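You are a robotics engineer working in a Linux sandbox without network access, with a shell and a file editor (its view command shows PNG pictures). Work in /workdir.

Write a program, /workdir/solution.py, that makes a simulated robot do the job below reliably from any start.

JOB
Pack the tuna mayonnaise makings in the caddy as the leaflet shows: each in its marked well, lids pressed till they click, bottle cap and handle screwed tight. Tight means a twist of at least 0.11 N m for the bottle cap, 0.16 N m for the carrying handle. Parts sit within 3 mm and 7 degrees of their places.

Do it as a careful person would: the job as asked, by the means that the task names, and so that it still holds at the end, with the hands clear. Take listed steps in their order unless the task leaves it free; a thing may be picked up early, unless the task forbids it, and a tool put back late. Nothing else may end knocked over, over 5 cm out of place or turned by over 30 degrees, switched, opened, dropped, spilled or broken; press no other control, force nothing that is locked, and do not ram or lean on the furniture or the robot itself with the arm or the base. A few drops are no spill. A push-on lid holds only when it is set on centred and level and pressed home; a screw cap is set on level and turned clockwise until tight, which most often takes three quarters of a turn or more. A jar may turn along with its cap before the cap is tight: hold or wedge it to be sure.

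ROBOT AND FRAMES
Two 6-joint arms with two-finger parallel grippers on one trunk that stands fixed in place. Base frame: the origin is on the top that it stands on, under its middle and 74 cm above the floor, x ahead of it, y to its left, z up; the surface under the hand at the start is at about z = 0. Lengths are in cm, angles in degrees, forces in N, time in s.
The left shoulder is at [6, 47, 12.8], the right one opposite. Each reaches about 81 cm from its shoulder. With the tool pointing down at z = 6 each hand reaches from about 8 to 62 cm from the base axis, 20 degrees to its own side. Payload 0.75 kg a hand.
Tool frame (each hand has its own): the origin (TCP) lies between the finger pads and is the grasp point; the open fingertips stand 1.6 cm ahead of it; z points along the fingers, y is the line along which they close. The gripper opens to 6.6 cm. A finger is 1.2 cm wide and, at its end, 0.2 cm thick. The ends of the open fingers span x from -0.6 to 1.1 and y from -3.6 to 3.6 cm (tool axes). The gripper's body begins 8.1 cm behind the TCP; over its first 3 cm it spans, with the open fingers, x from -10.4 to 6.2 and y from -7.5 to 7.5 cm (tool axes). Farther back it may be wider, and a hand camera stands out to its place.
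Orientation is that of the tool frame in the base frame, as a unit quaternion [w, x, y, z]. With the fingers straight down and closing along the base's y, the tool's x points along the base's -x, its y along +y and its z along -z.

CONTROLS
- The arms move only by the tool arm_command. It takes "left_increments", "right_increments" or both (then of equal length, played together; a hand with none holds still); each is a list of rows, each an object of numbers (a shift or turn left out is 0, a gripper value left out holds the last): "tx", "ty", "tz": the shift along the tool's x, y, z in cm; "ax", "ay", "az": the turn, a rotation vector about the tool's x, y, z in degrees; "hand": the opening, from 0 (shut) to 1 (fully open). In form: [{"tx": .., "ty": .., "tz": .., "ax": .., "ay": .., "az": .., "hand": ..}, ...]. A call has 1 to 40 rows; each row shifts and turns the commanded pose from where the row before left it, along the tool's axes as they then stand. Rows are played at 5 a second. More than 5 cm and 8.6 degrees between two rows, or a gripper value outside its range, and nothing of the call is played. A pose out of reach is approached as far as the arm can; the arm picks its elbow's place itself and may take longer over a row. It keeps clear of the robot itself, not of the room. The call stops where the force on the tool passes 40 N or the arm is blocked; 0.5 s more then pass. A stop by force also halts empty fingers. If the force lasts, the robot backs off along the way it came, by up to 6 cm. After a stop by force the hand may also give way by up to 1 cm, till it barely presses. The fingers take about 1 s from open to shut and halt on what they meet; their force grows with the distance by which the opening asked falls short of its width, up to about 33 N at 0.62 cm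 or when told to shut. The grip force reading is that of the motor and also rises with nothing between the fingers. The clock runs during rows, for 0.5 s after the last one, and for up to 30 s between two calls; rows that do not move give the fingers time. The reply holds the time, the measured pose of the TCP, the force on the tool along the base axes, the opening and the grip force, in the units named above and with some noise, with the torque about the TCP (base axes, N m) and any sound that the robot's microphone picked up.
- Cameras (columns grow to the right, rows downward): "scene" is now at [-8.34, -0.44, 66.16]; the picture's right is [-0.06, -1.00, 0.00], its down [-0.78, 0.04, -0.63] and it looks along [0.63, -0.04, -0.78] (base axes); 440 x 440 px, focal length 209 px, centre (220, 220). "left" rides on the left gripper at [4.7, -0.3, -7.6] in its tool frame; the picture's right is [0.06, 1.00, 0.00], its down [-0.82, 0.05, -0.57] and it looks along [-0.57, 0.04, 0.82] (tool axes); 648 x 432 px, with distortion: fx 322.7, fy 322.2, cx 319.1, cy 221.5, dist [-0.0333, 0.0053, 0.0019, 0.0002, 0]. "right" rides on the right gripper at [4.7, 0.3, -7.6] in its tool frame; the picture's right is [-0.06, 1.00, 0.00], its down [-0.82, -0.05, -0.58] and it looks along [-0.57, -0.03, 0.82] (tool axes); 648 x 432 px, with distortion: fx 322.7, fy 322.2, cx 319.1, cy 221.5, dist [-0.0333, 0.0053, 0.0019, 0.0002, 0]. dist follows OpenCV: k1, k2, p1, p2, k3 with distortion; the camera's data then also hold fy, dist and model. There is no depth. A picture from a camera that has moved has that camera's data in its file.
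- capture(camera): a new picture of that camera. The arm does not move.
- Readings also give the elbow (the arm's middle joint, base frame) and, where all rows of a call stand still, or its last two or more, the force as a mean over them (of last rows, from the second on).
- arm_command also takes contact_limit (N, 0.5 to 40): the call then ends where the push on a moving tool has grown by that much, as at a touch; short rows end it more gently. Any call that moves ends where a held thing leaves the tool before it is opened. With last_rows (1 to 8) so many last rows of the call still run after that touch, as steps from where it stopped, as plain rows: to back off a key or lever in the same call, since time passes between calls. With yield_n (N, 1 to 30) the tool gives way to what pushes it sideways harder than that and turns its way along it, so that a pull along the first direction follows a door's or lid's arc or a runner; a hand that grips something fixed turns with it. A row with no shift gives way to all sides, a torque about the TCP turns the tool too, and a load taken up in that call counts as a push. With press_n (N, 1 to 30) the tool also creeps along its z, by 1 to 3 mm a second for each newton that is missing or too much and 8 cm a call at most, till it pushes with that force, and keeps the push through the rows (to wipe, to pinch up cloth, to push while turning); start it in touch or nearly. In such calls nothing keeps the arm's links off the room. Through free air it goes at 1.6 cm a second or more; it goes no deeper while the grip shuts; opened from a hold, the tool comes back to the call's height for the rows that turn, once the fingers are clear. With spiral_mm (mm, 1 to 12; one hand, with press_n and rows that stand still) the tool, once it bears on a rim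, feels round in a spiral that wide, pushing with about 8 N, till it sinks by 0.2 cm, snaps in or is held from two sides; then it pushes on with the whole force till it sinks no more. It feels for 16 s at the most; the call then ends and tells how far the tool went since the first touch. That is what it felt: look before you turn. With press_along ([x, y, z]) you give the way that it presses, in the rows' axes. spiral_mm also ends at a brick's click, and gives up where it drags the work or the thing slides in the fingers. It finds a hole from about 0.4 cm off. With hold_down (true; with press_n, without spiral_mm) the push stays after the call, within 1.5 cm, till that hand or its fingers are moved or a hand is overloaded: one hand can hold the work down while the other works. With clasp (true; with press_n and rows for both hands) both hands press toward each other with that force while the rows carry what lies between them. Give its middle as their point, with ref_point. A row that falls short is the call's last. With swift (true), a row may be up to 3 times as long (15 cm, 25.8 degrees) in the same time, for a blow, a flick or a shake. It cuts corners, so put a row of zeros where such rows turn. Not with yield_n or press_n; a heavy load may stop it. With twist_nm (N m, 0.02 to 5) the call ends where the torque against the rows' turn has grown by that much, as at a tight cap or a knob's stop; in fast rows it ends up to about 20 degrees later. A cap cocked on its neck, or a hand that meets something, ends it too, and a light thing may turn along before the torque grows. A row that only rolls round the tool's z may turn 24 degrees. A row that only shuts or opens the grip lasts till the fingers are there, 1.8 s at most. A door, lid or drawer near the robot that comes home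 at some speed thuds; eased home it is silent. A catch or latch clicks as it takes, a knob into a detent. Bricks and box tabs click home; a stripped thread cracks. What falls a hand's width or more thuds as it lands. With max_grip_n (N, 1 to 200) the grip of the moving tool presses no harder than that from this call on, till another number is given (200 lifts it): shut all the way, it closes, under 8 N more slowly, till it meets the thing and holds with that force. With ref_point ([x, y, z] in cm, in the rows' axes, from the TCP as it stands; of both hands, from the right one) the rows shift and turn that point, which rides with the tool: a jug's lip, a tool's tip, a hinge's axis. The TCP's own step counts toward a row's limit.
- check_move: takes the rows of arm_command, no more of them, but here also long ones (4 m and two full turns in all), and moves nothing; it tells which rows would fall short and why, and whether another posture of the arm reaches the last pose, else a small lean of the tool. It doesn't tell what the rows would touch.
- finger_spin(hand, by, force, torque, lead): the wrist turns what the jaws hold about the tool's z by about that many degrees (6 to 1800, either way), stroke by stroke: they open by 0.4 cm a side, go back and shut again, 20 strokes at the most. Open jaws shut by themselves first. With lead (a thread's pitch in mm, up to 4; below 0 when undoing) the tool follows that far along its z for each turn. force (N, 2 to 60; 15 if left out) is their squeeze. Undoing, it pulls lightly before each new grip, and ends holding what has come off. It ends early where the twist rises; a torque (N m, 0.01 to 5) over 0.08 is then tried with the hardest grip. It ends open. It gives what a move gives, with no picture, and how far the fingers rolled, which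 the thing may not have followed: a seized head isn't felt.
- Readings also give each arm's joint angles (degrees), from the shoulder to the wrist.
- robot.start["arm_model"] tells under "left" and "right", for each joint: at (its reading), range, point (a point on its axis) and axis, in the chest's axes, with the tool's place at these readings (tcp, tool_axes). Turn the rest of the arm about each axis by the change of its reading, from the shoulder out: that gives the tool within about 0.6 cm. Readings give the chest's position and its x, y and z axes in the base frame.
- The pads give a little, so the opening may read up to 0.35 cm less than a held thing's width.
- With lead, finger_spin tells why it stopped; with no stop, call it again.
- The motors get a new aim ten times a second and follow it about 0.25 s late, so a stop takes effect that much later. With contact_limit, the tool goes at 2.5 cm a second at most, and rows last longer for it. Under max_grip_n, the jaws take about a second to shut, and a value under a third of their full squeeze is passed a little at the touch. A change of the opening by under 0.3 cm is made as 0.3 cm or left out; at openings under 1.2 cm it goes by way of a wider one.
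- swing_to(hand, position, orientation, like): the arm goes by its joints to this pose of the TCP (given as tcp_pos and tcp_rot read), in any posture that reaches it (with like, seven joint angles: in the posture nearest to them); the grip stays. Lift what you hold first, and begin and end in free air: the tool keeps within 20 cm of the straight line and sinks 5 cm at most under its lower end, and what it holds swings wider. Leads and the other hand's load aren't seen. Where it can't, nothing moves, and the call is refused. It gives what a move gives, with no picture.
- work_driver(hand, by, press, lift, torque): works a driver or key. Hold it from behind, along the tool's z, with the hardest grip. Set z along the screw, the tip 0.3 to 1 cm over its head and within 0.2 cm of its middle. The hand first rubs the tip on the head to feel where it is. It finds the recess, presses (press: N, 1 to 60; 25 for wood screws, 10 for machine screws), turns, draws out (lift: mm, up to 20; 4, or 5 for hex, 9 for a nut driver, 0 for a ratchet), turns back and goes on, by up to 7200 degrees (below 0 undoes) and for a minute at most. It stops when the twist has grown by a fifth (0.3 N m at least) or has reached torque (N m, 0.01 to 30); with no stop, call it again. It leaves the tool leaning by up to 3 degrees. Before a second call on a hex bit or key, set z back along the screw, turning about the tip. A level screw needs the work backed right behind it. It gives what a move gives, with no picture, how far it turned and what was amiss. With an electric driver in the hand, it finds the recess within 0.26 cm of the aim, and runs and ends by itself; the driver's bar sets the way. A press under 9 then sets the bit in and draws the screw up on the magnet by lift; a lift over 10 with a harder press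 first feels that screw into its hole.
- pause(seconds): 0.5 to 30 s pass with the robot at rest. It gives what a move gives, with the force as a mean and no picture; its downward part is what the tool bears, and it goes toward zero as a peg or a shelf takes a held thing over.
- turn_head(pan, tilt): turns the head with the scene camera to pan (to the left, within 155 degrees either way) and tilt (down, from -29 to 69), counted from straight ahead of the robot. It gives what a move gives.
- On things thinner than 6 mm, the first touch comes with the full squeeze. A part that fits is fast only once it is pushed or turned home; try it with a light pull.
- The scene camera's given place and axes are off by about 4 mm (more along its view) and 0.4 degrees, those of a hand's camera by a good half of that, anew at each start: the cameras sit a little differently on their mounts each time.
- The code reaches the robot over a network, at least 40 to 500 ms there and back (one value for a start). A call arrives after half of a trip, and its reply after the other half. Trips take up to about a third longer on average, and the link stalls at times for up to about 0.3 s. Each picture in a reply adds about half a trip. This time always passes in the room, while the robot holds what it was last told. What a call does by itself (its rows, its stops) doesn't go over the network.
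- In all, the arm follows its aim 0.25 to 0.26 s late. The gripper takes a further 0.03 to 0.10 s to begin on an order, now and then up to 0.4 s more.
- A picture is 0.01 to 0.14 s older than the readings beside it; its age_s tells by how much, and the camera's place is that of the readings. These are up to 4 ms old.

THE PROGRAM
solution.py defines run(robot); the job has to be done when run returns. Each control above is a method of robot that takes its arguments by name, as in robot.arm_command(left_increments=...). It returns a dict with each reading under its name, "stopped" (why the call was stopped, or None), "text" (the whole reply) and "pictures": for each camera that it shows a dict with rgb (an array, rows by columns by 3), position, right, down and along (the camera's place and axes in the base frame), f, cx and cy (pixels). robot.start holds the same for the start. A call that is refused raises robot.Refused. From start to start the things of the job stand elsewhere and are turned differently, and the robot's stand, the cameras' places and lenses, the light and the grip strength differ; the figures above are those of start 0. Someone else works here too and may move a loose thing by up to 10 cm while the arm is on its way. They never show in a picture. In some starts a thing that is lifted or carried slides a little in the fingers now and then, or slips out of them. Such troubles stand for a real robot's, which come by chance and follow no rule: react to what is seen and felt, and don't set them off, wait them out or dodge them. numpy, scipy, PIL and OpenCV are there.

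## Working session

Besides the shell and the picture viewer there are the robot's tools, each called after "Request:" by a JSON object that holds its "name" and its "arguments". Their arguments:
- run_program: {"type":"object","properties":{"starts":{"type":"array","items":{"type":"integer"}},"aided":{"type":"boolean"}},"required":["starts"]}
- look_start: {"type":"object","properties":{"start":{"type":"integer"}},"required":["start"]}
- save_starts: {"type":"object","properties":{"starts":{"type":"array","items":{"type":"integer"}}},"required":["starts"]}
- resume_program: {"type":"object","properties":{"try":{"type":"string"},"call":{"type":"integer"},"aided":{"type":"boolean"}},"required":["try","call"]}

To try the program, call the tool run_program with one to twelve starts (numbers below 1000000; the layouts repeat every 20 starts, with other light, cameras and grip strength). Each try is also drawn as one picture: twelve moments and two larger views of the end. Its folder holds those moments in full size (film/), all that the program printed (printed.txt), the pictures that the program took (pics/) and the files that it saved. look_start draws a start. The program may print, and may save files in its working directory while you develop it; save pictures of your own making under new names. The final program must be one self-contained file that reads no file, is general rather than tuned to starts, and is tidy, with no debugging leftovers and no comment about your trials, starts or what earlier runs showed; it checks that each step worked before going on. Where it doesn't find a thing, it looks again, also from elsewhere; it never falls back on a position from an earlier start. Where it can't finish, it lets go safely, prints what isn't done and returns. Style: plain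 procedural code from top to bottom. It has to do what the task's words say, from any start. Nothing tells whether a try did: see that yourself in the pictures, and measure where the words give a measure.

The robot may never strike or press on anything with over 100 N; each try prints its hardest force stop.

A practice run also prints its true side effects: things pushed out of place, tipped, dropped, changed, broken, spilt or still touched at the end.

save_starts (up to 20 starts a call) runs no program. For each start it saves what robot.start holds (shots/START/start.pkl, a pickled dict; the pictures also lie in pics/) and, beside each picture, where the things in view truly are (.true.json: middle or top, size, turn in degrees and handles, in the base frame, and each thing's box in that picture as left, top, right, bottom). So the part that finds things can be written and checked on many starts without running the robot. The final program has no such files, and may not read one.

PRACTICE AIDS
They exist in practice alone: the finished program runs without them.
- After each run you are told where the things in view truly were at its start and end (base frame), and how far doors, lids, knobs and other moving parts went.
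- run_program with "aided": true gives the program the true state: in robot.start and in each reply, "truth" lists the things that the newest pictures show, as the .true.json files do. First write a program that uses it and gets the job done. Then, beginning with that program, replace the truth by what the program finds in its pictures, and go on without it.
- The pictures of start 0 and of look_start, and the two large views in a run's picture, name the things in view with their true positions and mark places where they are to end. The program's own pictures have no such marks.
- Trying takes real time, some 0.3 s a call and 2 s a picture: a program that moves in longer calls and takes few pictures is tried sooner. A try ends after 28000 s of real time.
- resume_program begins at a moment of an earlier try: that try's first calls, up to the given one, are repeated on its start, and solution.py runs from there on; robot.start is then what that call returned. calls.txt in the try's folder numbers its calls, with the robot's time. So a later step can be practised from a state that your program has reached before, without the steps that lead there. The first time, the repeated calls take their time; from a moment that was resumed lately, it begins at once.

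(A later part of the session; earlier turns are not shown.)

Request:
{"name": "run_program", "arguments": {"starts": [3,7], "aided": true}}

```text
start 3: the program ran to its end; ended at 841 s after 475 calls; force stops 0; side effects: none; picture: runs/021_start3/film.png
truly, at the start (base frame, cm): red tomato pot middle [32.0, 16.0, 3.6], turned -90.0 degrees; yellow tuna pot middle [28.0, -21.3, 3.6], turned 0.0 degrees; green cucumber pot middle [37.5, 33.7, 3.6], turned 63.0 degrees; purple olive pot middle [32.5, -39.5, 3.6], turned -148.0 degrees; blue mayonnaise pot middle [48.9, 31.2, 3.6], turned -92.0 degrees; lemon juice bottle middle [46.7, 3.6, 5.5], turned -61.0 degrees; pot lid middle [40.0, -22.0, 1.8], turned -90.0 degrees; pot lid middle [42.3, -37.4, 1.8], turned -113.0 degrees; pot lid middle [34.9, 23.7, 1.8], turned 159.0 degrees; pot lid middle [53.3, 23.0, 1.2], turned 99.0 degrees; pot lid middle [33.7, -30.8, 1.8], turned 1.0 degrees; carrying handle middle [46.0, -8.8, 2.5], turned 9.0 degrees; wooden caddy middle [31.8, -3.0, 3.4], turned -90.0 degrees; makings board middle [36.0, -3.0, 1.4], turned -90.0 degrees; caddy leaflet middle [62.6, -5.8, 13.3], turned -91.0 degrees
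truly, at the end (base frame, cm): red tomato pot middle [27.6, 5.4, 4.8], turned -99.0 degrees; yellow tuna pot middle [27.7, -3.0, 4.8], turned 18.0 degrees; green cucumber pot middle [27.5, -11.6, 4.8], turned 11.0 degrees; purple olive pot middle [37.8, 5.4, 4.8], turned -123.0 degrees; blue mayonnaise pot middle [37.7, -3.0, 4.8], turned -131.0 degrees; lemon juice bottle middle [46.7, 3.6, 5.5], turned -61.0 degrees; pot lid middle [37.7, -3.0, 7.0], turned -89.0 degrees; pot lid middle [27.6, 5.4, 7.0], turned 11.0 degrees; pot lid middle [37.8, 5.4, 7.0], turned 139.0 degrees; pot lid middle [53.4, 23.0, 1.2], turned 99.0 degrees; pot lid middle [27.5, -11.6, 7.0], turned 31.0 degrees; bottle cap middle [49.0, -39.7, 2.1], turned -178.0 degrees; carrying handle middle [46.0, -8.8, 2.5], turned 7.0 degrees; small orange t-shirt middle [17.2, 71.8, 3.2], its own corners (two of the hem, then the upper outer ends) [[25.1, 72.3, 0.1], [17.9, 71.5, 0.1], [12.2, 81.7, 0.1], [22.6, 64.1, 0.1]], the middle of its top edge [8.8, 74.1, 0.5], 20% lying open
Setback: the mayonnaise does not enter its well.
Setback: the mayonnaise does not enter its well.
Setback: the mayonnaise does not enter its well.
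Setback: the tuna does not stand in its well.
Setback: the tuna does not stand in its well.
Setback: no hand can get at the lid 5.
Setback: no hand can get at the lid 5.
Setback: no hand can get at the lid 5.
Setback: no hand can get at the lid 5.
Setback: no hand can get at the lid 5.
Setback: no hand can get at the lid 5.
Not done: the lid on the tuna pot, the bottle in its well, the cap on the bottle, the handle on its stud.

start 7: the program ran to its end; ended at 1992 s after 944 calls; force stops 0; side effects: none; picture: runs/021_start7/film.png
truly, at the start (base frame, cm): red tomato pot middle [32.0, 16.0, 3.6], turned -90.0 degrees; yellow tuna pot middle [26.0, -22.0, 3.6], turned 18.0 degrees; green cucumber pot middle [28.3, 24.1, 3.6], turned 87.0 degrees; purple olive pot middle [42.6, -38.7, 3.6], turned 95.0 degrees; blue mayonnaise pot middle [37.2, 25.5, 3.6], turned -86.0 degrees; lemon juice bottle middle [54.7, 26.6, 4.3], turned 123.0 degrees; pot lid middle [23.5, -31.7, 1.8], turned 100.0 degrees; pot lid middle [51.3, -33.2, 1.7], turned -157.0 degrees; pot lid middle [45.2, 27.7, 1.8], turned -133.0 degrees; pot lid middle [47.7, -3.0, 1.8], turned -114.0 degrees; pot lid middle [36.6, -26.4, 1.8], turned -116.0 degrees; bottle cap middle [30.0, -32.1, 2.1], turned 3.0 degrees; carrying handle middle [47.1, -11.8, 2.5], turned 50.0 degrees; wooden caddy middle [31.7, -3.0, 3.4], turned -90.0 degrees; makings board middle [36.0, -3.0, 1.4], turned -90.0 degrees; caddy leaflet middle [63.2, -3.6, 13.3], turned -90.0 degrees
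truly, at the end (base frame, cm): red tomato pot middle [27.6, 5.3, 4.8], turned -101.0 degrees; yellow tuna pot middle [27.6, -3.2, 4.8], turned 29.0 degrees; green cucumber pot middle [27.6, -11.6, 4.8], turned 67.0 degrees; purple olive pot middle [37.8, 5.3, 4.8], turned 142.0 degrees; blue mayonnaise pot middle [37.7, -3.2, 4.8], turned -117.0 degrees; lemon juice bottle middle [37.8, -11.7, 6.7], turned 88.0 degrees; pot lid middle [37.7, -3.2, 7.0], turned 109.0 degrees; pot lid middle [27.6, 5.3, 7.0], turned -100.0 degrees; pot lid middle [37.8, 5.3, 7.0], turned -152.0 degrees; pot lid middle [27.6, -3.2, 7.0], turned -84.0 degrees; pot lid middle [27.6, -11.6, 7.0], turned -85.0 degrees; bottle cap middle [37.8, -11.7, 10.5], turned 27.0 degrees; carrying handle middle [32.7, -7.4, 10.9], turned 63.0 degrees; small orange t-shirt middle [17.2, 71.8, 3.2], its own corners (two of the hem, then the upper outer ends) [[25.1, 72.3, 0.1], [17.9, 71.5, 0.1], [12.3, 81.7, 0.1], [22.7, 64.1, 0.1]], the middle of its top edge [8.8, 74.1, 0.5], 20% lying open; wooden caddy middle [31.9, -3.2, 3.4], turned -90.0 degrees
Setback: the tuna does not enter its well.
Setback: the right hand has no clear way.
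Setback: the right hand has no clear way.
    screwed cap 723.1999999999999 0.11412597156224462 -0.06912315474975905 0.019136759097243945
Setback: the handle does not sit on the stud.
Setback: the handle is not where it was.
Setback: the handle was not found.
Setback: the handle was not found.
Setback: the handle was not found.
Setback: the handle was not found.
Not done: the handle on its stud.
```

```bash
cd /workdir; head -75 runs/021_start3/log.txt | cut -c1-170
```

```text
[0] == get_ready cpu 0 t 0
[37] cal [-0.1   0.42 -0.32 -3.44  2.48  1.78] [-0.89 -0.06  0.09  4.55 -1.7  -2.63] [32.03 -2.36  4.2  -0.    0.    0.74]
[62] identify mayonnaise 12 0.94 [48.55 32.1   3.47]
[62] identify olive 12 0.81 [ 33.07 -39.     3.55]
[62] identify cucumber 12 0.75 [37.23 34.47  3.34]
[62] identify tuna 12 0.76 [ 28.4  -20.54   3.51]
[62] identify tomato 12 0.85 [32.17 16.5   3.3 ]
[62] identify bottle 12 0.80 [46.8   4.09  5.35]
[62] identify cap 12 0.96 [ 49.32 -38.88   2.12]
[62] identify lid 1 12 0.90 [ 42.87 -36.72   1.8 ]
[62] identify lid 2 12 0.90 [ 40.5  -21.12   1.78]
[62] identify lid 3 12 0.95 [ 34.32 -30.01   1.76]
[62] identify lid 4 12 0.87 [34.71 24.2   1.81]
[62] identify lid 5 12 0.89 [53.19 24.17  0.73]
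[62] identify handle 12 0.84 [46.23 -8.14  2.47]
[62] survey mayonnaise true [48.9, 31.2, 3.6] t0 | err [-0.18  0.04 -0.13] tilt 0.1
[62] survey olive true [32.5, -39.5, 3.6] t0 | err [-0.18 -0.15 -0.05] tilt 0.1
[62] survey cucumber true [37.5, 33.7, 3.6] t0 | err [-0.08  0.06 -0.26] tilt 0.1
[62] survey tuna true [28.0, -21.3, 3.6] t0 | err [-0.12  0.16 -0.09] tilt 0.1
[62] survey tomato true [32.0, 16.0, 3.6] t0 | err [ 0.14 -0.15 -0.3 ] tilt 0.1
[62] survey bottle true [46.7, 3.6, 5.5] t0 | err [-0.09 -0.35 -0.15] tilt 0.1
[62] survey cap mine [ 49.32 -38.88   2.12] tilt 0.1
[62] survey lid 1 true [42.3, -37.4, 1.8] t0 | err [-0.15 -0.1  -0.  ] tilt 0.3
[62] survey lid 2 true [40.0, -22.0, 1.8] t0 | err [-0.02  0.13 -0.02] tilt 0.4
[62] survey lid 3 true [33.7, -30.8, 1.8] t0 | err [-0.01  0.12 -0.04] tilt 0.2
[62] survey lid 4 true [34.9, 23.7, 1.8] t0 | err [-0.12 -0.18  0.01] tilt 0.7
[62] survey lid 5 true [53.3, 23.0, 1.2] t14 | err [-0.05  0.25 -0.47] tilt 12.8
[62] survey handle true [46.0, -8.8, 2.5] t86 | err [-0.12 -0.17 -0.03] tilt 86.1
[62] == pack_in_well mayonnaise cpu 22 t 133
[62] pick left mayonnaise lean 10
[66] look 93/0.89/0.89 mayonnaise true [48.9, 31.2, 3.6] t0 | err [-0.3   0.24 -0.15] tilt 0.2
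[71] look 95/0.91/0.91 mayonnaise true [48.9, 31.2, 3.6] t0 | err [-0.28  0.22 -0.17] tilt 0.4
[76] closed 4.69 q [19.1 18.  99.9  3.7 50.  -2.9]
[78] grip 67/0.96/0.00 mayonnaise true [48.6, 31.3, 6.1] t1 | err [-0.26  0.23 -0.15] tilt 1.3
[80] grip 53/0.76/0.00 mayonnaise true [37.8, -3.2, 11.1] t1 | err [-0.04  0.13 -0.01] tilt 1.5
[80] caddy 76/1.00/0.00 [-0.01  0.14 -0.03  0.    0.01 -0.08]
[82] grip 32/0.46/0.00 mayonnaise true [37.7, -3.1, 6.2] t0 | err [-0.2   0.36  0.22] tilt 3.3
[91] lower 1.0 lag 0.86 [ 0.13 -0.13]
[92] STOP arm_command stopped in row 8 (left hand): it sank and bears again, or is held from two sides; the commanded pose is now the measured one
[92] press 5 {'spiral_mm': 3} [-4.9, 7.0, -1.6] [ 6.03 -0.03  4.46]
[92] >> Setback: the mayonnaise does not enter its well.
[92] -- regroup
[96] grip 45/0.64/0.00 mayonnaise true [38.0, -3.4, 11.5] t3 | err [ 0.01  0.2  -0.1 ] tilt 1.9
[96] caddy 71/0.97/0.00 [ 0.03  0.1  -0.05 -0.01  0.01 -0.02]
[98] grip 36/0.54/0.00 mayonnaise true [37.6, -2.9, 6.8] t1 | err [-0.17  0.32  0.15] tilt 1.9
[110] lower 1.0 lag 0.90 [ 0.14 -0.51]
[111] press 5 {'spiral_mm': 3} [3.2, -7.9, 9.4] [ 5.79 -1.1   4.48]
[111] >> Setback: the mayonnaise does not enter its well.
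[111] -- regroup
[115] grip 43/0.61/0.00 mayonnaise true [38.2, -2.9, 11.5] t0 | err [-0.04  0.11 -0.03] tilt 1.0
[115] caddy 66/0.99/0.00 [-0.02  0.08 -0.04 -0.    0.01 -0.04]
[117] grip 35/0.51/0.00 mayonnaise true [37.9, -3.3, 7.1] t1 | err [-0.42  0.71  0.27] tilt 8.0
[130] lower 1.0 lag 0.91 [ 0.01 -0.22]
[131] press 5 {'spiral_mm': 3} [4.9, -3.9, 6.9] [ 6.04 -0.54  4.41]
[131] >> Setback: the mayonnaise does not enter its well.
[131] -- regroup
[135] grip 40/0.58/0.00 mayonnaise true [37.7, -3.8, 11.4] t9 | err [-0.05  0.17 -0.06] tilt 11.3
[135] caddy 69/1.00/0.00 [ 0.02  0.1  -0.04 -0.    0.    0.03]
[137] grip 27/0.40/0.00 mayonnaise true [38.0, -3.4, 7.5] t2 | err [ 0.    0.07 -0.09] tilt 1.9
[141] lower 1.0 lag 0.49 [0.12 0.16]
[142] STOP arm_command stopped in row 8 (left hand): it sank and bears again, or is held from two sides; the commanded pose is now the measured one
[142] press 5 {'spiral_mm': 3} [2.0, -2.6, 4.9] [ 6.   -0.04  2.69]
[145] caddy 122/0.90/0.00 [ 0.01  0.09 -0.02  0.    0.   -0.04]
[145] look 56/0.73/0.73 mayonnaise true [37.8, -3.1, 4.8] t0 | err [0.01 0.19 0.08] tilt 0.7
[145] released beside 0.12 above 0.10 lean 0.7
[145] == pack_in_well olive cpu 25 t 278
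[145] pick right olive lean 20
[149] look 65/0.62/0.62 olive true [32.5, -39.5, 3.6] t0 | err [-0.26 -0.12 -0.23] tilt 0.2
[152] look 85/0.82/0.82 olive true [32.5, -39.5, 3.6] t0 | err [-0.33 -0.09 -0.06] tilt 0.7
[157] closed 4.48 q [ 16.6 -15.7 144.   -2.3  33.3  -3.3]
[159] grip 47/0.69/0.00 olive true [32.4, -39.4, 6.3] t0 | err [-0.18 -0.01 -0.25] tilt 1.0
[161] grip 39/0.57/0.00 olive true [38.2, 5.1, 10.9] t1 | err [ 0.18  0.21 -0.23] tilt 0.8
[161] caddy 35/1.00/0.00 [ 0.08 -0.07  0.   -0.   -0.    0.03]
[163] grip 32/0.46/0.00 olive true [37.8, 5.3, 7.3] t0 | err [ 0.13  0.14 -0.23] tilt 0.2
[168] lower 1.0 lag 0.78 [-0.01  0.27]
```

```bash
cd /workdir && grep -n "==" runs/021_start7/log.txt | cut -c1-100; grep -B12 -A6 "tuna does not stand" runs/021_start3/log.txt | head -24| cut -c1-170; grep -B8 -A3 "no clear way" runs/021_start7/log.txt | cut -c1-170 | head -30; grep -B12 -A22 "handle does not sit" runs/021_start7/log.txt | cut -c1-170
```

```text
1:[0] == get_ready cpu 0 t 0
29:[70] == pack_in_well mayonnaise cpu 32 t 147
44:[94] == pack_in_well olive cpu 33 t 210
59:[125] == pack_in_well cucumber cpu 35 t 269
73:[149] == pack_in_well tuna cpu 36 t 324
94:[197] == pack_in_well tomato cpu 38 t 398
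109:[225] == close_pot olive cpu 39 t 442
126:[254] == close_pot cucumber cpu 41 t 485
144:[284] == close_pot tomato cpu 43 t 536
165:[330] == close_pot mayonnaise cpu 46 t 602
183:[368] == close_pot tuna cpu 48 t 655
200:[405] == pack_in_well bottle cpu 49 t 703
215:[442] == screw_on cap bottle cpu 50 t 758
234:[492] == screw_on handle stud cpu 51 t 857
422:[943] == clear_away cpu 230 t 1988
[211] look 79/0.75/0.75 tuna true [28.0, -21.3, 3.6] t0 | err [-0.12 -0.07 -0.13] tilt 0.5
[213] closed 4.67 q [ 50.1   6.8 116.1  -4.4  58.8   1.6]
[215] grip 64/0.90/0.00 tuna true [28.1, -21.5, 6.2] t0 | err [-0.16 -0.03 -0.11] tilt 0.8
[217] grip 50/0.70/0.00 tuna true [27.7, -2.9, 11.5] t1 | err [ 0.06 -0.03 -0.1 ] tilt 0.9
[217] caddy 131/0.94/0.00 [ 0.03 -0.01 -0.01  0.04  0.03  0.05]
[219] grip 41/0.58/0.00 tuna true [27.4, -2.9, 7.4] t0 | err [ 0.02  0.06 -0.11] tilt 0.2
[225] lower 1.0 lag 0.96 [0.19 0.51]
[226] STOP arm_command stopped in row 8 (right hand): it sank and bears again, or is held from two sides; the commanded pose is now the measured one
[226] press 5 {'spiral_mm': 3} [0.5, 1.1, 2.2] [-4.38 -0.33  2.94]
[229] caddy 195/0.95/0.00 [ 0.04 -0.01  0.03  0.06  0.03  0.04]
[229] look 40/0.49/0.49 tuna true [27.6, -3.0, 4.8] t0 | err [-0.37 -0.58  0.75] tilt 3.3
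[229] released beside 0.73 above 0.72 lean 3.3
[229] >> Setback: the tuna does not stand in its well.
[229] -- regroup
[232] pick right tuna lean 0
[235] look 52/0.63/0.63 tuna true [27.6, -3.0, 4.8] t0 | err [-0.29 -0.53  0.93] tilt 3.9
[238] look 43/0.52/0.52 tuna true [27.6, -3.0, 4.8] t0 | err [-0.3 -0.5  0.6] tilt 5.7
[243] closed 4.69 q [63.2 32.  72.3 -0.7 79.3  3.6]
[245] grip 38/0.48/0.00 tuna true [27.5, -3.1, 7.8] t0 | err [-0.06 -0.42  0.34] tilt 4.9
[247] grip 43/0.51/0.00 tuna true [27.7, -2.4, 11.2] t5 | err [ 0.04 -0.05 -0.05] tilt 3.7
[247] caddy 132/0.96/0.00 [ 0.07 -0.01  0.01  0.04  0.03 -0.02]
[249] grip 36/0.44/0.00 tuna true [27.4, -2.9, 8.0] t4 | err [-0.04 -0.04 -0.09] tilt 0.5
[254] lower 1.0 lag 0.61 [0.22 0.38]
[255] STOP arm_command stopped in row 8 (right hand): it sank and bears again, or is held from two sides; the commanded pose is now the measured one
[283] heard: snap
[283] press 22  [-2.4, -4.8, 23.5] [-4.08 -8.09  4.96]
[284] == close_pot tomato cpu 43 t 536
[284] pick right lid 5 lean 0
[287] look 112/0.95/0.95 lid 5 true [51.5, -33.3, 1.7] t25 | err [ 0.18  0.12 -0.19] tilt 24.5
[292] look 86/0.75/0.75 lid 5 true [51.5, -33.3, 1.7] t25 | err [ 0.19  0.18 -0.25] tilt 24.7
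[296] closed 5.44 q [ 12.3  50.7  50.9  10.4 103.   -0.7]
[298] grip 83/0.81/0.00 lid 5 true [51.3, -33.3, 4.5] t25 | err [ 0.27  0.22 -0.24] tilt 24.9
[298] >> Setback: the right hand has no clear way.
[298] -- regroup
[300] >> Setback: the right hand has no clear way.
[300] -- regroup
[304] grip 65/0.64/0.00 lid 5 true [27.5, 5.1, 12.1] t1 | err [-0.08 -0.06  0.11] tilt 1.8
[304] caddy 73/1.00/0.00 [ 0.04 -0.06  0.09  0.   -0.01  0.06]
[527] closed 1.55 q [ 76.4  19.2 105.4   4.8  51.7 -13.3]
[529] grip 41/0.91/0.00 handle true [14.8, 7.1, 4.3] t86 | err [-0.01  0.17  0.13] tilt 88.2
[529] -- hand_over handle
[533] grip 29/0.64/0.00 handle true [14.5, 0.2, 9.6] t2 | err [-0.06  0.27 -0.11] tilt 0.2
[542] closed 3.04 q [78.1 25.  68.1  4.4 89.  -4.3]
[548] grip 52/0.66/0.00 handle true [22.1, -21.5, 10.8] t1 | err [ 0.22 -0.16 -0.18] tilt 1.9
[550] grip 53/0.67/0.00 handle true [32.3, -7.5, 16.0] t0 | err [-0.01 -0.06 -0.14] tilt 1.0
[550] caddy 80/0.57/0.00 [ 0.18 -0.1  -0.05 -0.   -0.01 -0.16]
[552] grip 71/0.90/0.00 handle true [33.0, -7.1, 13.5] t1 | err [ 0.05 -0.08 -0.19] tilt 0.4
[565] lower 0.3 lag 0.30 [0.28 0.25]
[566] press 5  [3.5, 5.2, 7.0] [ 0.91 -4.35 14.  ]
[567] press 5 {'spiral_mm': 3} [-2.3, -5.0, 2.3] [ 0.7  -4.62 13.82]
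[567] >> Setback: the handle does not sit on the stud.
[567] -- regroup
[571] grip 51/0.65/0.00 handle true [32.7, -7.1, 16.5] t1 | err [ 0.01 -0.09 -0.18] tilt 1.5
[571] caddy 77/0.55/0.00 [ 0.18 -0.11 -0.05 -0.01 -0.01 -0.21]
[573] grip 71/0.90/0.00 handle true [32.9, -7.0, 12.2] t0 | err [ 0.02 -0.06 -0.21] tilt 0.8
[579] lower 0.3 lag 0.28 [0.1  0.28]
[580] press 5  [-2.4, -2.4, 5.0] [ 0.8  -4.39 13.8 ]
[581] STOP arm_command stopped in row 8 (right hand): it sank and bears again, or is held from two sides; the commanded pose is now the measured one
[581] press 5 {'spiral_mm': 3} [2.8, 3.2, 5.6] [ 0.63 -4.69 13.12]
[583] roll 159 False [-0.04, -0.25, 0.13] [ 0.79 -4.22 13.14]
[589] roll 298 False [0.03, 0.12, 0.16] [ 1.05 -3.89 13.02]
[602] roll 298 False [0.09, 0.01, 0.09] [ 0.91 -4.43 12.9 ]
[609] roll 299 False [0.09, 0.1, 0.06] [ 0.9  -4.34 12.77]
[617] roll 298 False [0.04, 0.03, 0.12] [ 0.87 -4.36 12.54]
[622] roll 84 True [-0.18, 0.2, -0.29] [ 0.85 -4.33 12.59]
[628] roll 3 True [-0.11, 0.08, -0.3] [ 0.98 -4.31 12.55]
[631] caddy 86/0.71/0.00 [ 0.2  -0.17  0.05  0.01  0.01 -0.28]
[631] LOSE 59/0.66/0.21 handle true [32.7, -7.4, 10.9] t0 | err [ 0.08 -0.03  0.05] tilt 0.0
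[631] identify handle 1 0.44 [23.58 -9.96  5.48]
[631] >> Setback: the handle is not where it was.
[631] -- regroup
[632] search handle
[635] identify handle 1 0.27 [48.01  7.88  2.52]
```

```bash
cd /workdir && wc -l src/*.py dev/*.py && cat build.sh && cat src/10_head.py src/20_geometry.py src/30_motion.py
```

```text
   100 src/10_head.py
    87 src/20_geometry.py
   117 src/30_motion.py
    71 src/40_pictures.py
   116 src/45_world.py
   125 src/50_edges.py
    70 src/52_parts.py
    65 src/55_travel.py
    93 src/60_calibrate.py
   131 src/65_seek.py
    75 src/70_plan.py
    95 src/72_look.py
   187 src/75_handle.py
   152 src/80_fitting.py
    80 src/90_run.py
    35 dev/aid.py
    34 dev/exp.py
    72 dev/log.py
    21 dev/t1.py
    26 dev/t2.py
    61 dev/t3.py
    46 dev/t4.py
    26 dev/t5.py
    27 dev/t6.py
    39 dev/t7.py
    31 dev/t8.py
     9 dev/t9.py
    18 dev/trace.py
  2009 total
#!/bin/bash
cd /workdir
python3 - "$@" <<'PY'
import glob,sys
parts=[open(f).read().strip('\n') for f in sorted(glob.glob('src/*.py'))]
open('lib.py','w').write('\n\n\n'.join(parts)+'\n')
parts+=[open(f).read().strip('\n') for f in sys.argv[1:]]
open('solution.py','w').write('\n\n\n'.join(parts)+'\n')
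PY
python3 -c "import solution"
"""Packs the tuna mayonnaise caddy in the order of its leaflet.

The hands first calibrate themselves on the caddy's wells. Every part is then found in the hand
cameras' pictures, measured again in the grip, set in its place and checked there.
Lengths are in cm and angles in degrees. A pose is a 4 x 4 matrix; a part's frame has its origin
in the middle of its foot and its z along its axis.
"""
import cv2
import numpy as np
from scipy import ndimage
from scipy.optimize import least_squares
from scipy.spatial.transform import Rotation

# The robot.
SIDE = {'left': -1.0, 'right': 1.0}
UPPER_ARM = np.array([6.0, 0.0, 30.0])
FOREARM = 30.0
WRIST_TO_TCP = 20.0
JOINT_LOW = np.array([-120.0, -85.0, 20.0, -100.0, -100.0, -166.0])
JOINT_HIGH = np.array([120.0, 66.0, 160.0, 100.0, 121.0, 166.0])
ELBOW_OUT = 6.5
HAND_OUT = 58.0
DEAD_BAND = np.array([0.17, 0.45, 0.27, 0.15, 0.08, 0.2])
FULL_OPENING = 6.6
PAD_X = 0.25
TIP_Z = 1.65
PINCH = np.array([PAD_X, 0.0, 1.2])
# Cuts through a finger: z, x from, x to, and y from, y to, counted from the gripping face.
FINGER = np.array([[TIP_Z, -0.3, 0.85, 0.0, 0.2], [0.0, -0.9, 1.3, 0.1, 0.95],
                   [-3.0, -2.0, 1.95, 0.3, 2.2], [-4.2, -2.4, 2.7, 0.4, 3.5],
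                   [-6.5, -2.7, 2.8, 0.5, 3.6]])
# Boxes round the gripper's body: its rail, the camera, the bracket and the wrist (x from, x to,
# half width, z from, z to).
BODY = [(-3.4, 3.4, 7.5, -11.5, -7.8), (3.4, 6.2, 1.4, -10.0, -6.6), (-10.4, -3.4, 2.8, -14.0, -7.8),
        (-4.0, 4.0, 3.8, -24.0, -11.5)]

# The caddy, in a frame in the middle of its top, and the board that it stands on.
CADDY_TOP = 4.2
CADDY_HALF = np.array([9.75, 13.0])
WELLS = {'mayonnaise': (5.95, 0.0), 'olive': (5.95, 8.5), 'cucumber': (-4.25, -8.5),
         'tuna': (-4.25, 0.0), 'tomato': (-4.25, 8.5)}
WELL_RING = 3.15
WELL_DEPTH = 1.8
BOTTLE_WELL = (5.95, -8.5)
BOTTLE_WELL_HALF = 2.5
STUD = (0.85, -4.25)
STUD_HEIGHT = 1.4
BOARD_TOP = 1.2
BOARD_MIDDLE = (4.25, 0.0)
BOARD_HALF = np.array([15.0, 40.0])
PEG = (15.45, -7.0)
PEG_TOP = 2.8
STAGE = [(-17.0, 3.0), (-17.0, -4.0), (-17.0, 10.0)]  # places on the table in front of the board
LEAFLET_FOOT = 21.0
LEAFLET_LEAN = 35.0
LEAFLET = (3.0, 24.0, 0.0, 0.0, 33.0)

# The parts as stacks of solids: half widths in x and y, corner radius, bottom and top.
SHAPES = {'pot': [(2.37, 2.37, 2.37, 0.16, 4.73)],
          'lid': [(2.8, 2.8, 2.8, 0.0, 1.13)],
          'cap': [(1.47, 1.47, 1.47, 0.22, 1.61)],
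          'bottle': [(2.07, 2.07, 0.44, 0.35, 6.06), (1.5, 1.5, 1.5, 6.06, 7.0), (0.98, 0.98, 0.98, 7.0, 8.54)],
          'handle': [(0.85, 0.85, 0.85, 0.14, 1.7), (0.83, 0.83, 0.83, 1.7, 9.8),
                     (1.2, 1.2, 1.2, 9.8, 10.7), (1.56, 1.56, 1.56, 10.7, 12.86)]}
GRIP_HEIGHT = {'pot': 3.5, 'lid': 0.7, 'cap': 0.95, 'bottle': 4.6, 'handle': 11.6}
SIDE_GRIP_HEIGHTS = {'pot': (1.2,), 'bottle': (2.2, 1.4), 'handle': (7.0, 8.3, 5.5, 4.0)}
HEIGHT = {'pot': 4.8, 'lid': 1.2, 'cap': 1.7, 'bottle': 8.5, 'handle': 13.0}
LYING = {'pot': (2.4, 90.0), 'bottle': (2.1, 90.0), 'handle': (1.27, 86.0)}  # middle's height and tilt
SQUEEZE = 22
POT_MOUTH = 2.18
LID_WINDOW = 1.9
LID_SEAT = 4.1
# For what is screwed on: its foot's height when set on and when tight, its pitch, and the twist to reach.
THREADS = {'cap': (7.8, 7.2, 0.3, 0.14), 'handle': (0.7, 0.2, 0.125, 0.19)}
LEMON = (3.48, 1.24, 0.93)  # its height on the bottle, half width and half height

# Colours as log(red / green) and log(blue / green).
WOOD = np.array([0.2, -0.33])
WELL_TINTS = {'olive': (0.55, 0.8), 'mayonnaise': (-0.8, 0.65), 'tomato': (1.1, 0.0),
              'tuna': (0.18, -1.2), 'cucumber': (-0.85, -0.65)}
TINTS = {'olive': (0.5, 0.7), 'mayonnaise': (-0.45, 0.6), 'tomato': (1.15, -0.15), 'tuna': (0.23, -1.6),
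         'cucumber': (-0.55, -0.7), 'cap': (-0.55, -0.48), 'bottle': (0.1, -1.1), 'handle': (0.33, -0.27)}
# What gives a part away from afar: the mark's height, a blur, two radii between which the colour
# steps, and the least size of that step.
MARKS = {'pot': (2.4, 1.6, 0.0, 5.5, 0.08), 'cap': (1.0, 0.5, 0.0, 2.8, 0.2), 'bottle': (3.5, 0.3, 0.0, 2.0, 0.15),
         'lid': (1.2, 0.2, 2.35, 1.1, 0.15), 'handle': (1.6, 0.4, 0.5, 2.6, 0.2)}

# Where the left hand looks for parts, the right one likewise on its side: place, yaw and lean.
SURVEY = [((-16, 14), 0, 5), ((-2, 28), 0, 5), ((10, 28), 0, 5), ((22, 28), 0, 5), ((16, 9), -75, 10), ((17, -1), -55, 22)]
SECOND_LOOKS = [((0, 3), -50, 12), ((14, 18), -20, 5), ((3, 19), -70, 5), ((15, 36), -60, 5), ((-6, 38), 40, 5),
                ((26, 33), 30, 10), ((15, 4), 0, 15), ((-16, 2), -60, 5), ((-16, 28), 0, 5), ((8, 46), 30, 10)]
CONVINCING = 0.55

STATE = {}
ARMS = {}
THINGS = {}


class Setback(Exception):
    """A step did not work out; the caller may look again and retry."""
# ---------------------------------------------------------------- poses and kinematics

def shift(x=0.0, y=0.0, z=0.0):
    pose = np.eye(4)
    pose[:3, 3] = x, y, z
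    return pose


def turn(axis, angle):
    i, j = {'x': (1, 2), 'y': (2, 0), 'z': (0, 1)}[axis]
    pose = np.eye(4)
    pose[i, i] = pose[j, j] = np.cos(np.radians(angle))
    pose[j, i] = np.sin(np.radians(angle))
    pose[i, j] = -pose[j, i]
    return pose


def motion(step):
    """The pose made of a shift and a rotation vector."""
    pose = shift(*step[:3])
    pose[:3, :3] = cv2.Rodrigues(np.radians(np.asarray(step[3:], float)))[0]
    return pose


def step_of(pose):
    return np.r_[pose[:3, 3], Rotation.from_matrix(pose[:3, :3]).as_rotvec(degrees=True)]


def inv(pose):
    return np.linalg.inv(pose)


def apply(pose, points):
    return np.asarray(points, float) @ pose[:3, :3].T + pose[:3, 3]


def unit(vectors):
    return vectors / np.maximum(np.linalg.norm(vectors, axis=-1, keepdims=True), 1e-9)


def wrap(angle, period=360.0):
    return (angle + period / 2) % period - period / 2


def heading(vector):
    return np.degrees(np.arctan2(vector[1], vector[0]))


def tilt(pose):
    return np.degrees(np.arccos(np.clip(pose[2, 2], -1, 1)))


def pointing_down(yaw, lean=0.0):
    """Tool axes with the camera facing along yaw and the fingers leaning that way."""
    return turn('z', yaw) @ turn('y', 180 - lean)


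def forward(hand, q):
    side = SIDE[hand]
    return (shift(*ARMS[hand]['shoulder']) @ turn('z', side * q[0]) @ turn('y', q[1])
            @ shift(*UPPER_ARM) @ turn('y', q[2]) @ shift(z=FOREARM) @ turn('z', side * q[3])
            @ turn('y', q[4]) @ turn('z', side * q[5]) @ shift(z=WRIST_TO_TCP))


def inverse(hand, pose):
    """Joint angles for a tool pose, elbow up and forearm unflipped; a straight arm if too far."""
    wrist = pose[:3, 3] - WRIST_TO_TCP * pose[:3, 2] - ARMS[hand]['shoulder']
    upper, span = np.linalg.norm(UPPER_ARM), np.linalg.norm(wrist)
    crook = heading(UPPER_ARM[::-2])
    slope = heading((wrist[2], np.hypot(wrist[0], wrist[1])))
    near, far = np.degrees(np.arccos(np.clip(
        [(upper ** 2 + span ** 2 - FOREARM ** 2) / (2 * upper * span),
         (FOREARM ** 2 + span ** 2 - upper ** 2) / (2 * FOREARM * span)], -1, 1)))
    rest = (turn('z', heading(wrist)) @ turn('y', slope + far)).T[:3, :3] @ pose[:3, :3]
    roll, pitch, spin = heading(rest[:2, 2]), tilt(rest), heading((-rest[2, 0], rest[2, 1]))
    if abs(roll) > 90:
        roll, pitch, spin = wrap(roll + 180), -pitch, wrap(spin + 180)
    side = SIDE[hand]
    return np.array([side * heading(wrist), slope - near - crook, near + far + crook,
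                     side * roll, pitch, side * spin])


def joint_room(hand, pose):
    """Degrees by which the tightest joint stays inside its range, the elbow kept from swinging out."""
    q = inverse(hand, pose) - ARMS[hand]['offsets']
    elbow = turn('z', SIDE[hand] * q[0]) @ turn('y', q[1]) @ shift(*UPPER_ARM)
    return min((q - JOINT_LOW).min(), (JOINT_HIGH - q).min(), 2 * (ELBOW_OUT + SIDE[hand] * elbow[1, 3]))
# ---------------------------------------------------------------- moving the arms

def call(control, **arguments):
    """Uses a control of the robot and keeps its readings."""
    try:
        reply = getattr(STATE['robot'], control)(**arguments)
    except STATE['robot'].Refused as refusal:
        raise Setback(f'{control} was refused: {refusal}')
    if 'left_tcp_pos' in reply:
        STATE['reading'] = reply
    STATE['sounds'] += [line for line in reply['text'].split('\n') if line.startswith('heard')]
    return reply


def other(hand):
    return 'left' if hand == 'right' else 'right'


def read_pose(hand):
    """The tool's pose as the motors report it."""
    w, x, y, z = STATE['reading'][hand + '_tcp_rot']
    pose = shift(*STATE['reading'][hand + '_tcp_pos'])
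    pose[:3, :3] = Rotation.from_quat([x, y, z, w]).as_matrix()
    return pose


def read_joints(hand):
    return np.delete(np.array(STATE['reading'][hand + '_joint angles'], float), 2)


def corrected(hand, q, pose, offsets):
    """Where something on the hand truly is that the motors report at this pose."""
    return forward(hand, q + offsets) @ inv(forward(hand, q)) @ pose


def tool_pose(hand):
    return corrected(hand, read_joints(hand), read_pose(hand), ARMS[hand]['offsets'])


def opening(hand):
    return STATE['reading'][hand + '_gripper_width']


def line(hand, start, end, stride=3.0):
    """Poses along a straight way; the tool spins the way round that its wrist allows."""
    change = SIDE[hand] * (inverse(hand, end) - inverse(hand, start))
    spin = change[0] - change[5]
    rest = step_of(inv(turn('z', spin) @ start) @ end)[3:]
    if np.linalg.norm(step_of(inv(start) @ end)[3:]) < np.linalg.norm(rest) and abs(spin) < 90:
        spin, rest = 0.0, step_of(inv(start) @ end)[3:]
    way = end[:3, 3] - start[:3, 3]
    count = int(max(np.linalg.norm(way) / stride, (abs(spin) + np.linalg.norm(rest)) / 7.0)) + 1
    poses = []
    for part in np.arange(1, count + 1) / count:
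        pose = turn('z', spin * part) @ start @ motion(np.r_[0, 0, 0, rest * part])
        pose[:3, 3] = start[:3, 3] + way * part
        poses.append(pose)
    return poses


def follow(hand, poses):
    """Moves the tool through true poses. Each joint is led by its friction's dead band."""
    arm = ARMS[hand]
    for first in range(0, len(poses), 40):
        q = inverse(hand, tool_pose(hand)) - arm['offsets']
        lead, rows = arm['lead'], []
        aim = forward(hand, q + lead)
        for pose in poses[first:first + 40]:
            goal = inverse(hand, pose) - arm['offsets']
            share = np.minimum(np.abs(goal - q) / 0.15, 1.0) ** 2
            lead = lead + share * (np.sign(goal - q) * DEAD_BAND - lead)
            q, last, aim = goal, aim, forward(hand, goal + lead)
            rows.append(dict(zip(('tx', 'ty', 'tz', 'ax', 'ay', 'az'), step_of(inv(last) @ aim).tolist())))
        reply = call('arm_command', **{hand + '_increments': rows})
        reached = inverse(hand, tool_pose(hand)) - arm['offsets']
        arm['lead'] = np.clip(q + lead - reached, -DEAD_BAND, DEAD_BAND) * (not reply['stopped'])
        if reply['stopped']:
            raise Setback(f'the {hand} hand was {reply["stopped"]}')


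def move(hand, pose, stride=3.0):
    follow(hand, line(hand, tool_pose(hand), pose, stride))


def settle(hand, pose, within=0.1, point=(PAD_X, 0.0, 1.0), tries=12):
    """Nudges the tool until the given point on it is where it should be; tells what is left."""
    for attempt in range(tries + 1):
        now = tool_pose(hand)
        miss = apply(now, point) - apply(pose, point)
        left = max(np.hypot(miss[0], miss[1]), 0.6 * abs(miss[2]),
                   0.08 * np.linalg.norm(step_of(inv(now) @ pose)[3:]))
        if left <= within * (1 + 0.05 * attempt) or attempt == tries:
            return left
        move(hand, pose)


def set_opening(hand, width):
    """Opens or shuts the empty fingers and waits for them."""
    call('arm_command', **{hand + '_increments': [{'hand': float(np.clip(width / FULL_OPENING, 0, 1))}] * 3})


def squeeze(hand, force):
    call('arm_command', **{hand + '_increments': [{'hand': 0.0}] * 6}, max_grip_n=force)


def press(hand, force, rows=8, **options):
    """Pushes straight down with this force."""
    down = (-tool_pose(hand)[2, :3]).tolist()
    call('arm_command', **{hand + '_increments': [{}] * rows}, press_n=force, press_along=down, **options)


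def roll(hand, angle, step, pitch=0.0, **options):
    """Turns the wrist, clockwise from above, and follows a thread; tells how far, and if it was stopped."""
    count, before = int(abs(angle) / step) + 1, read_joints(hand)[5]
    row = {'az': angle / count, 'tz': pitch * angle / 360 / count}
    reply = call('arm_command', **{hand + '_increments': [row] * count}, **options)
    return SIDE[hand] * (read_joints(hand)[5] - before), bool(reply['stopped'])
```

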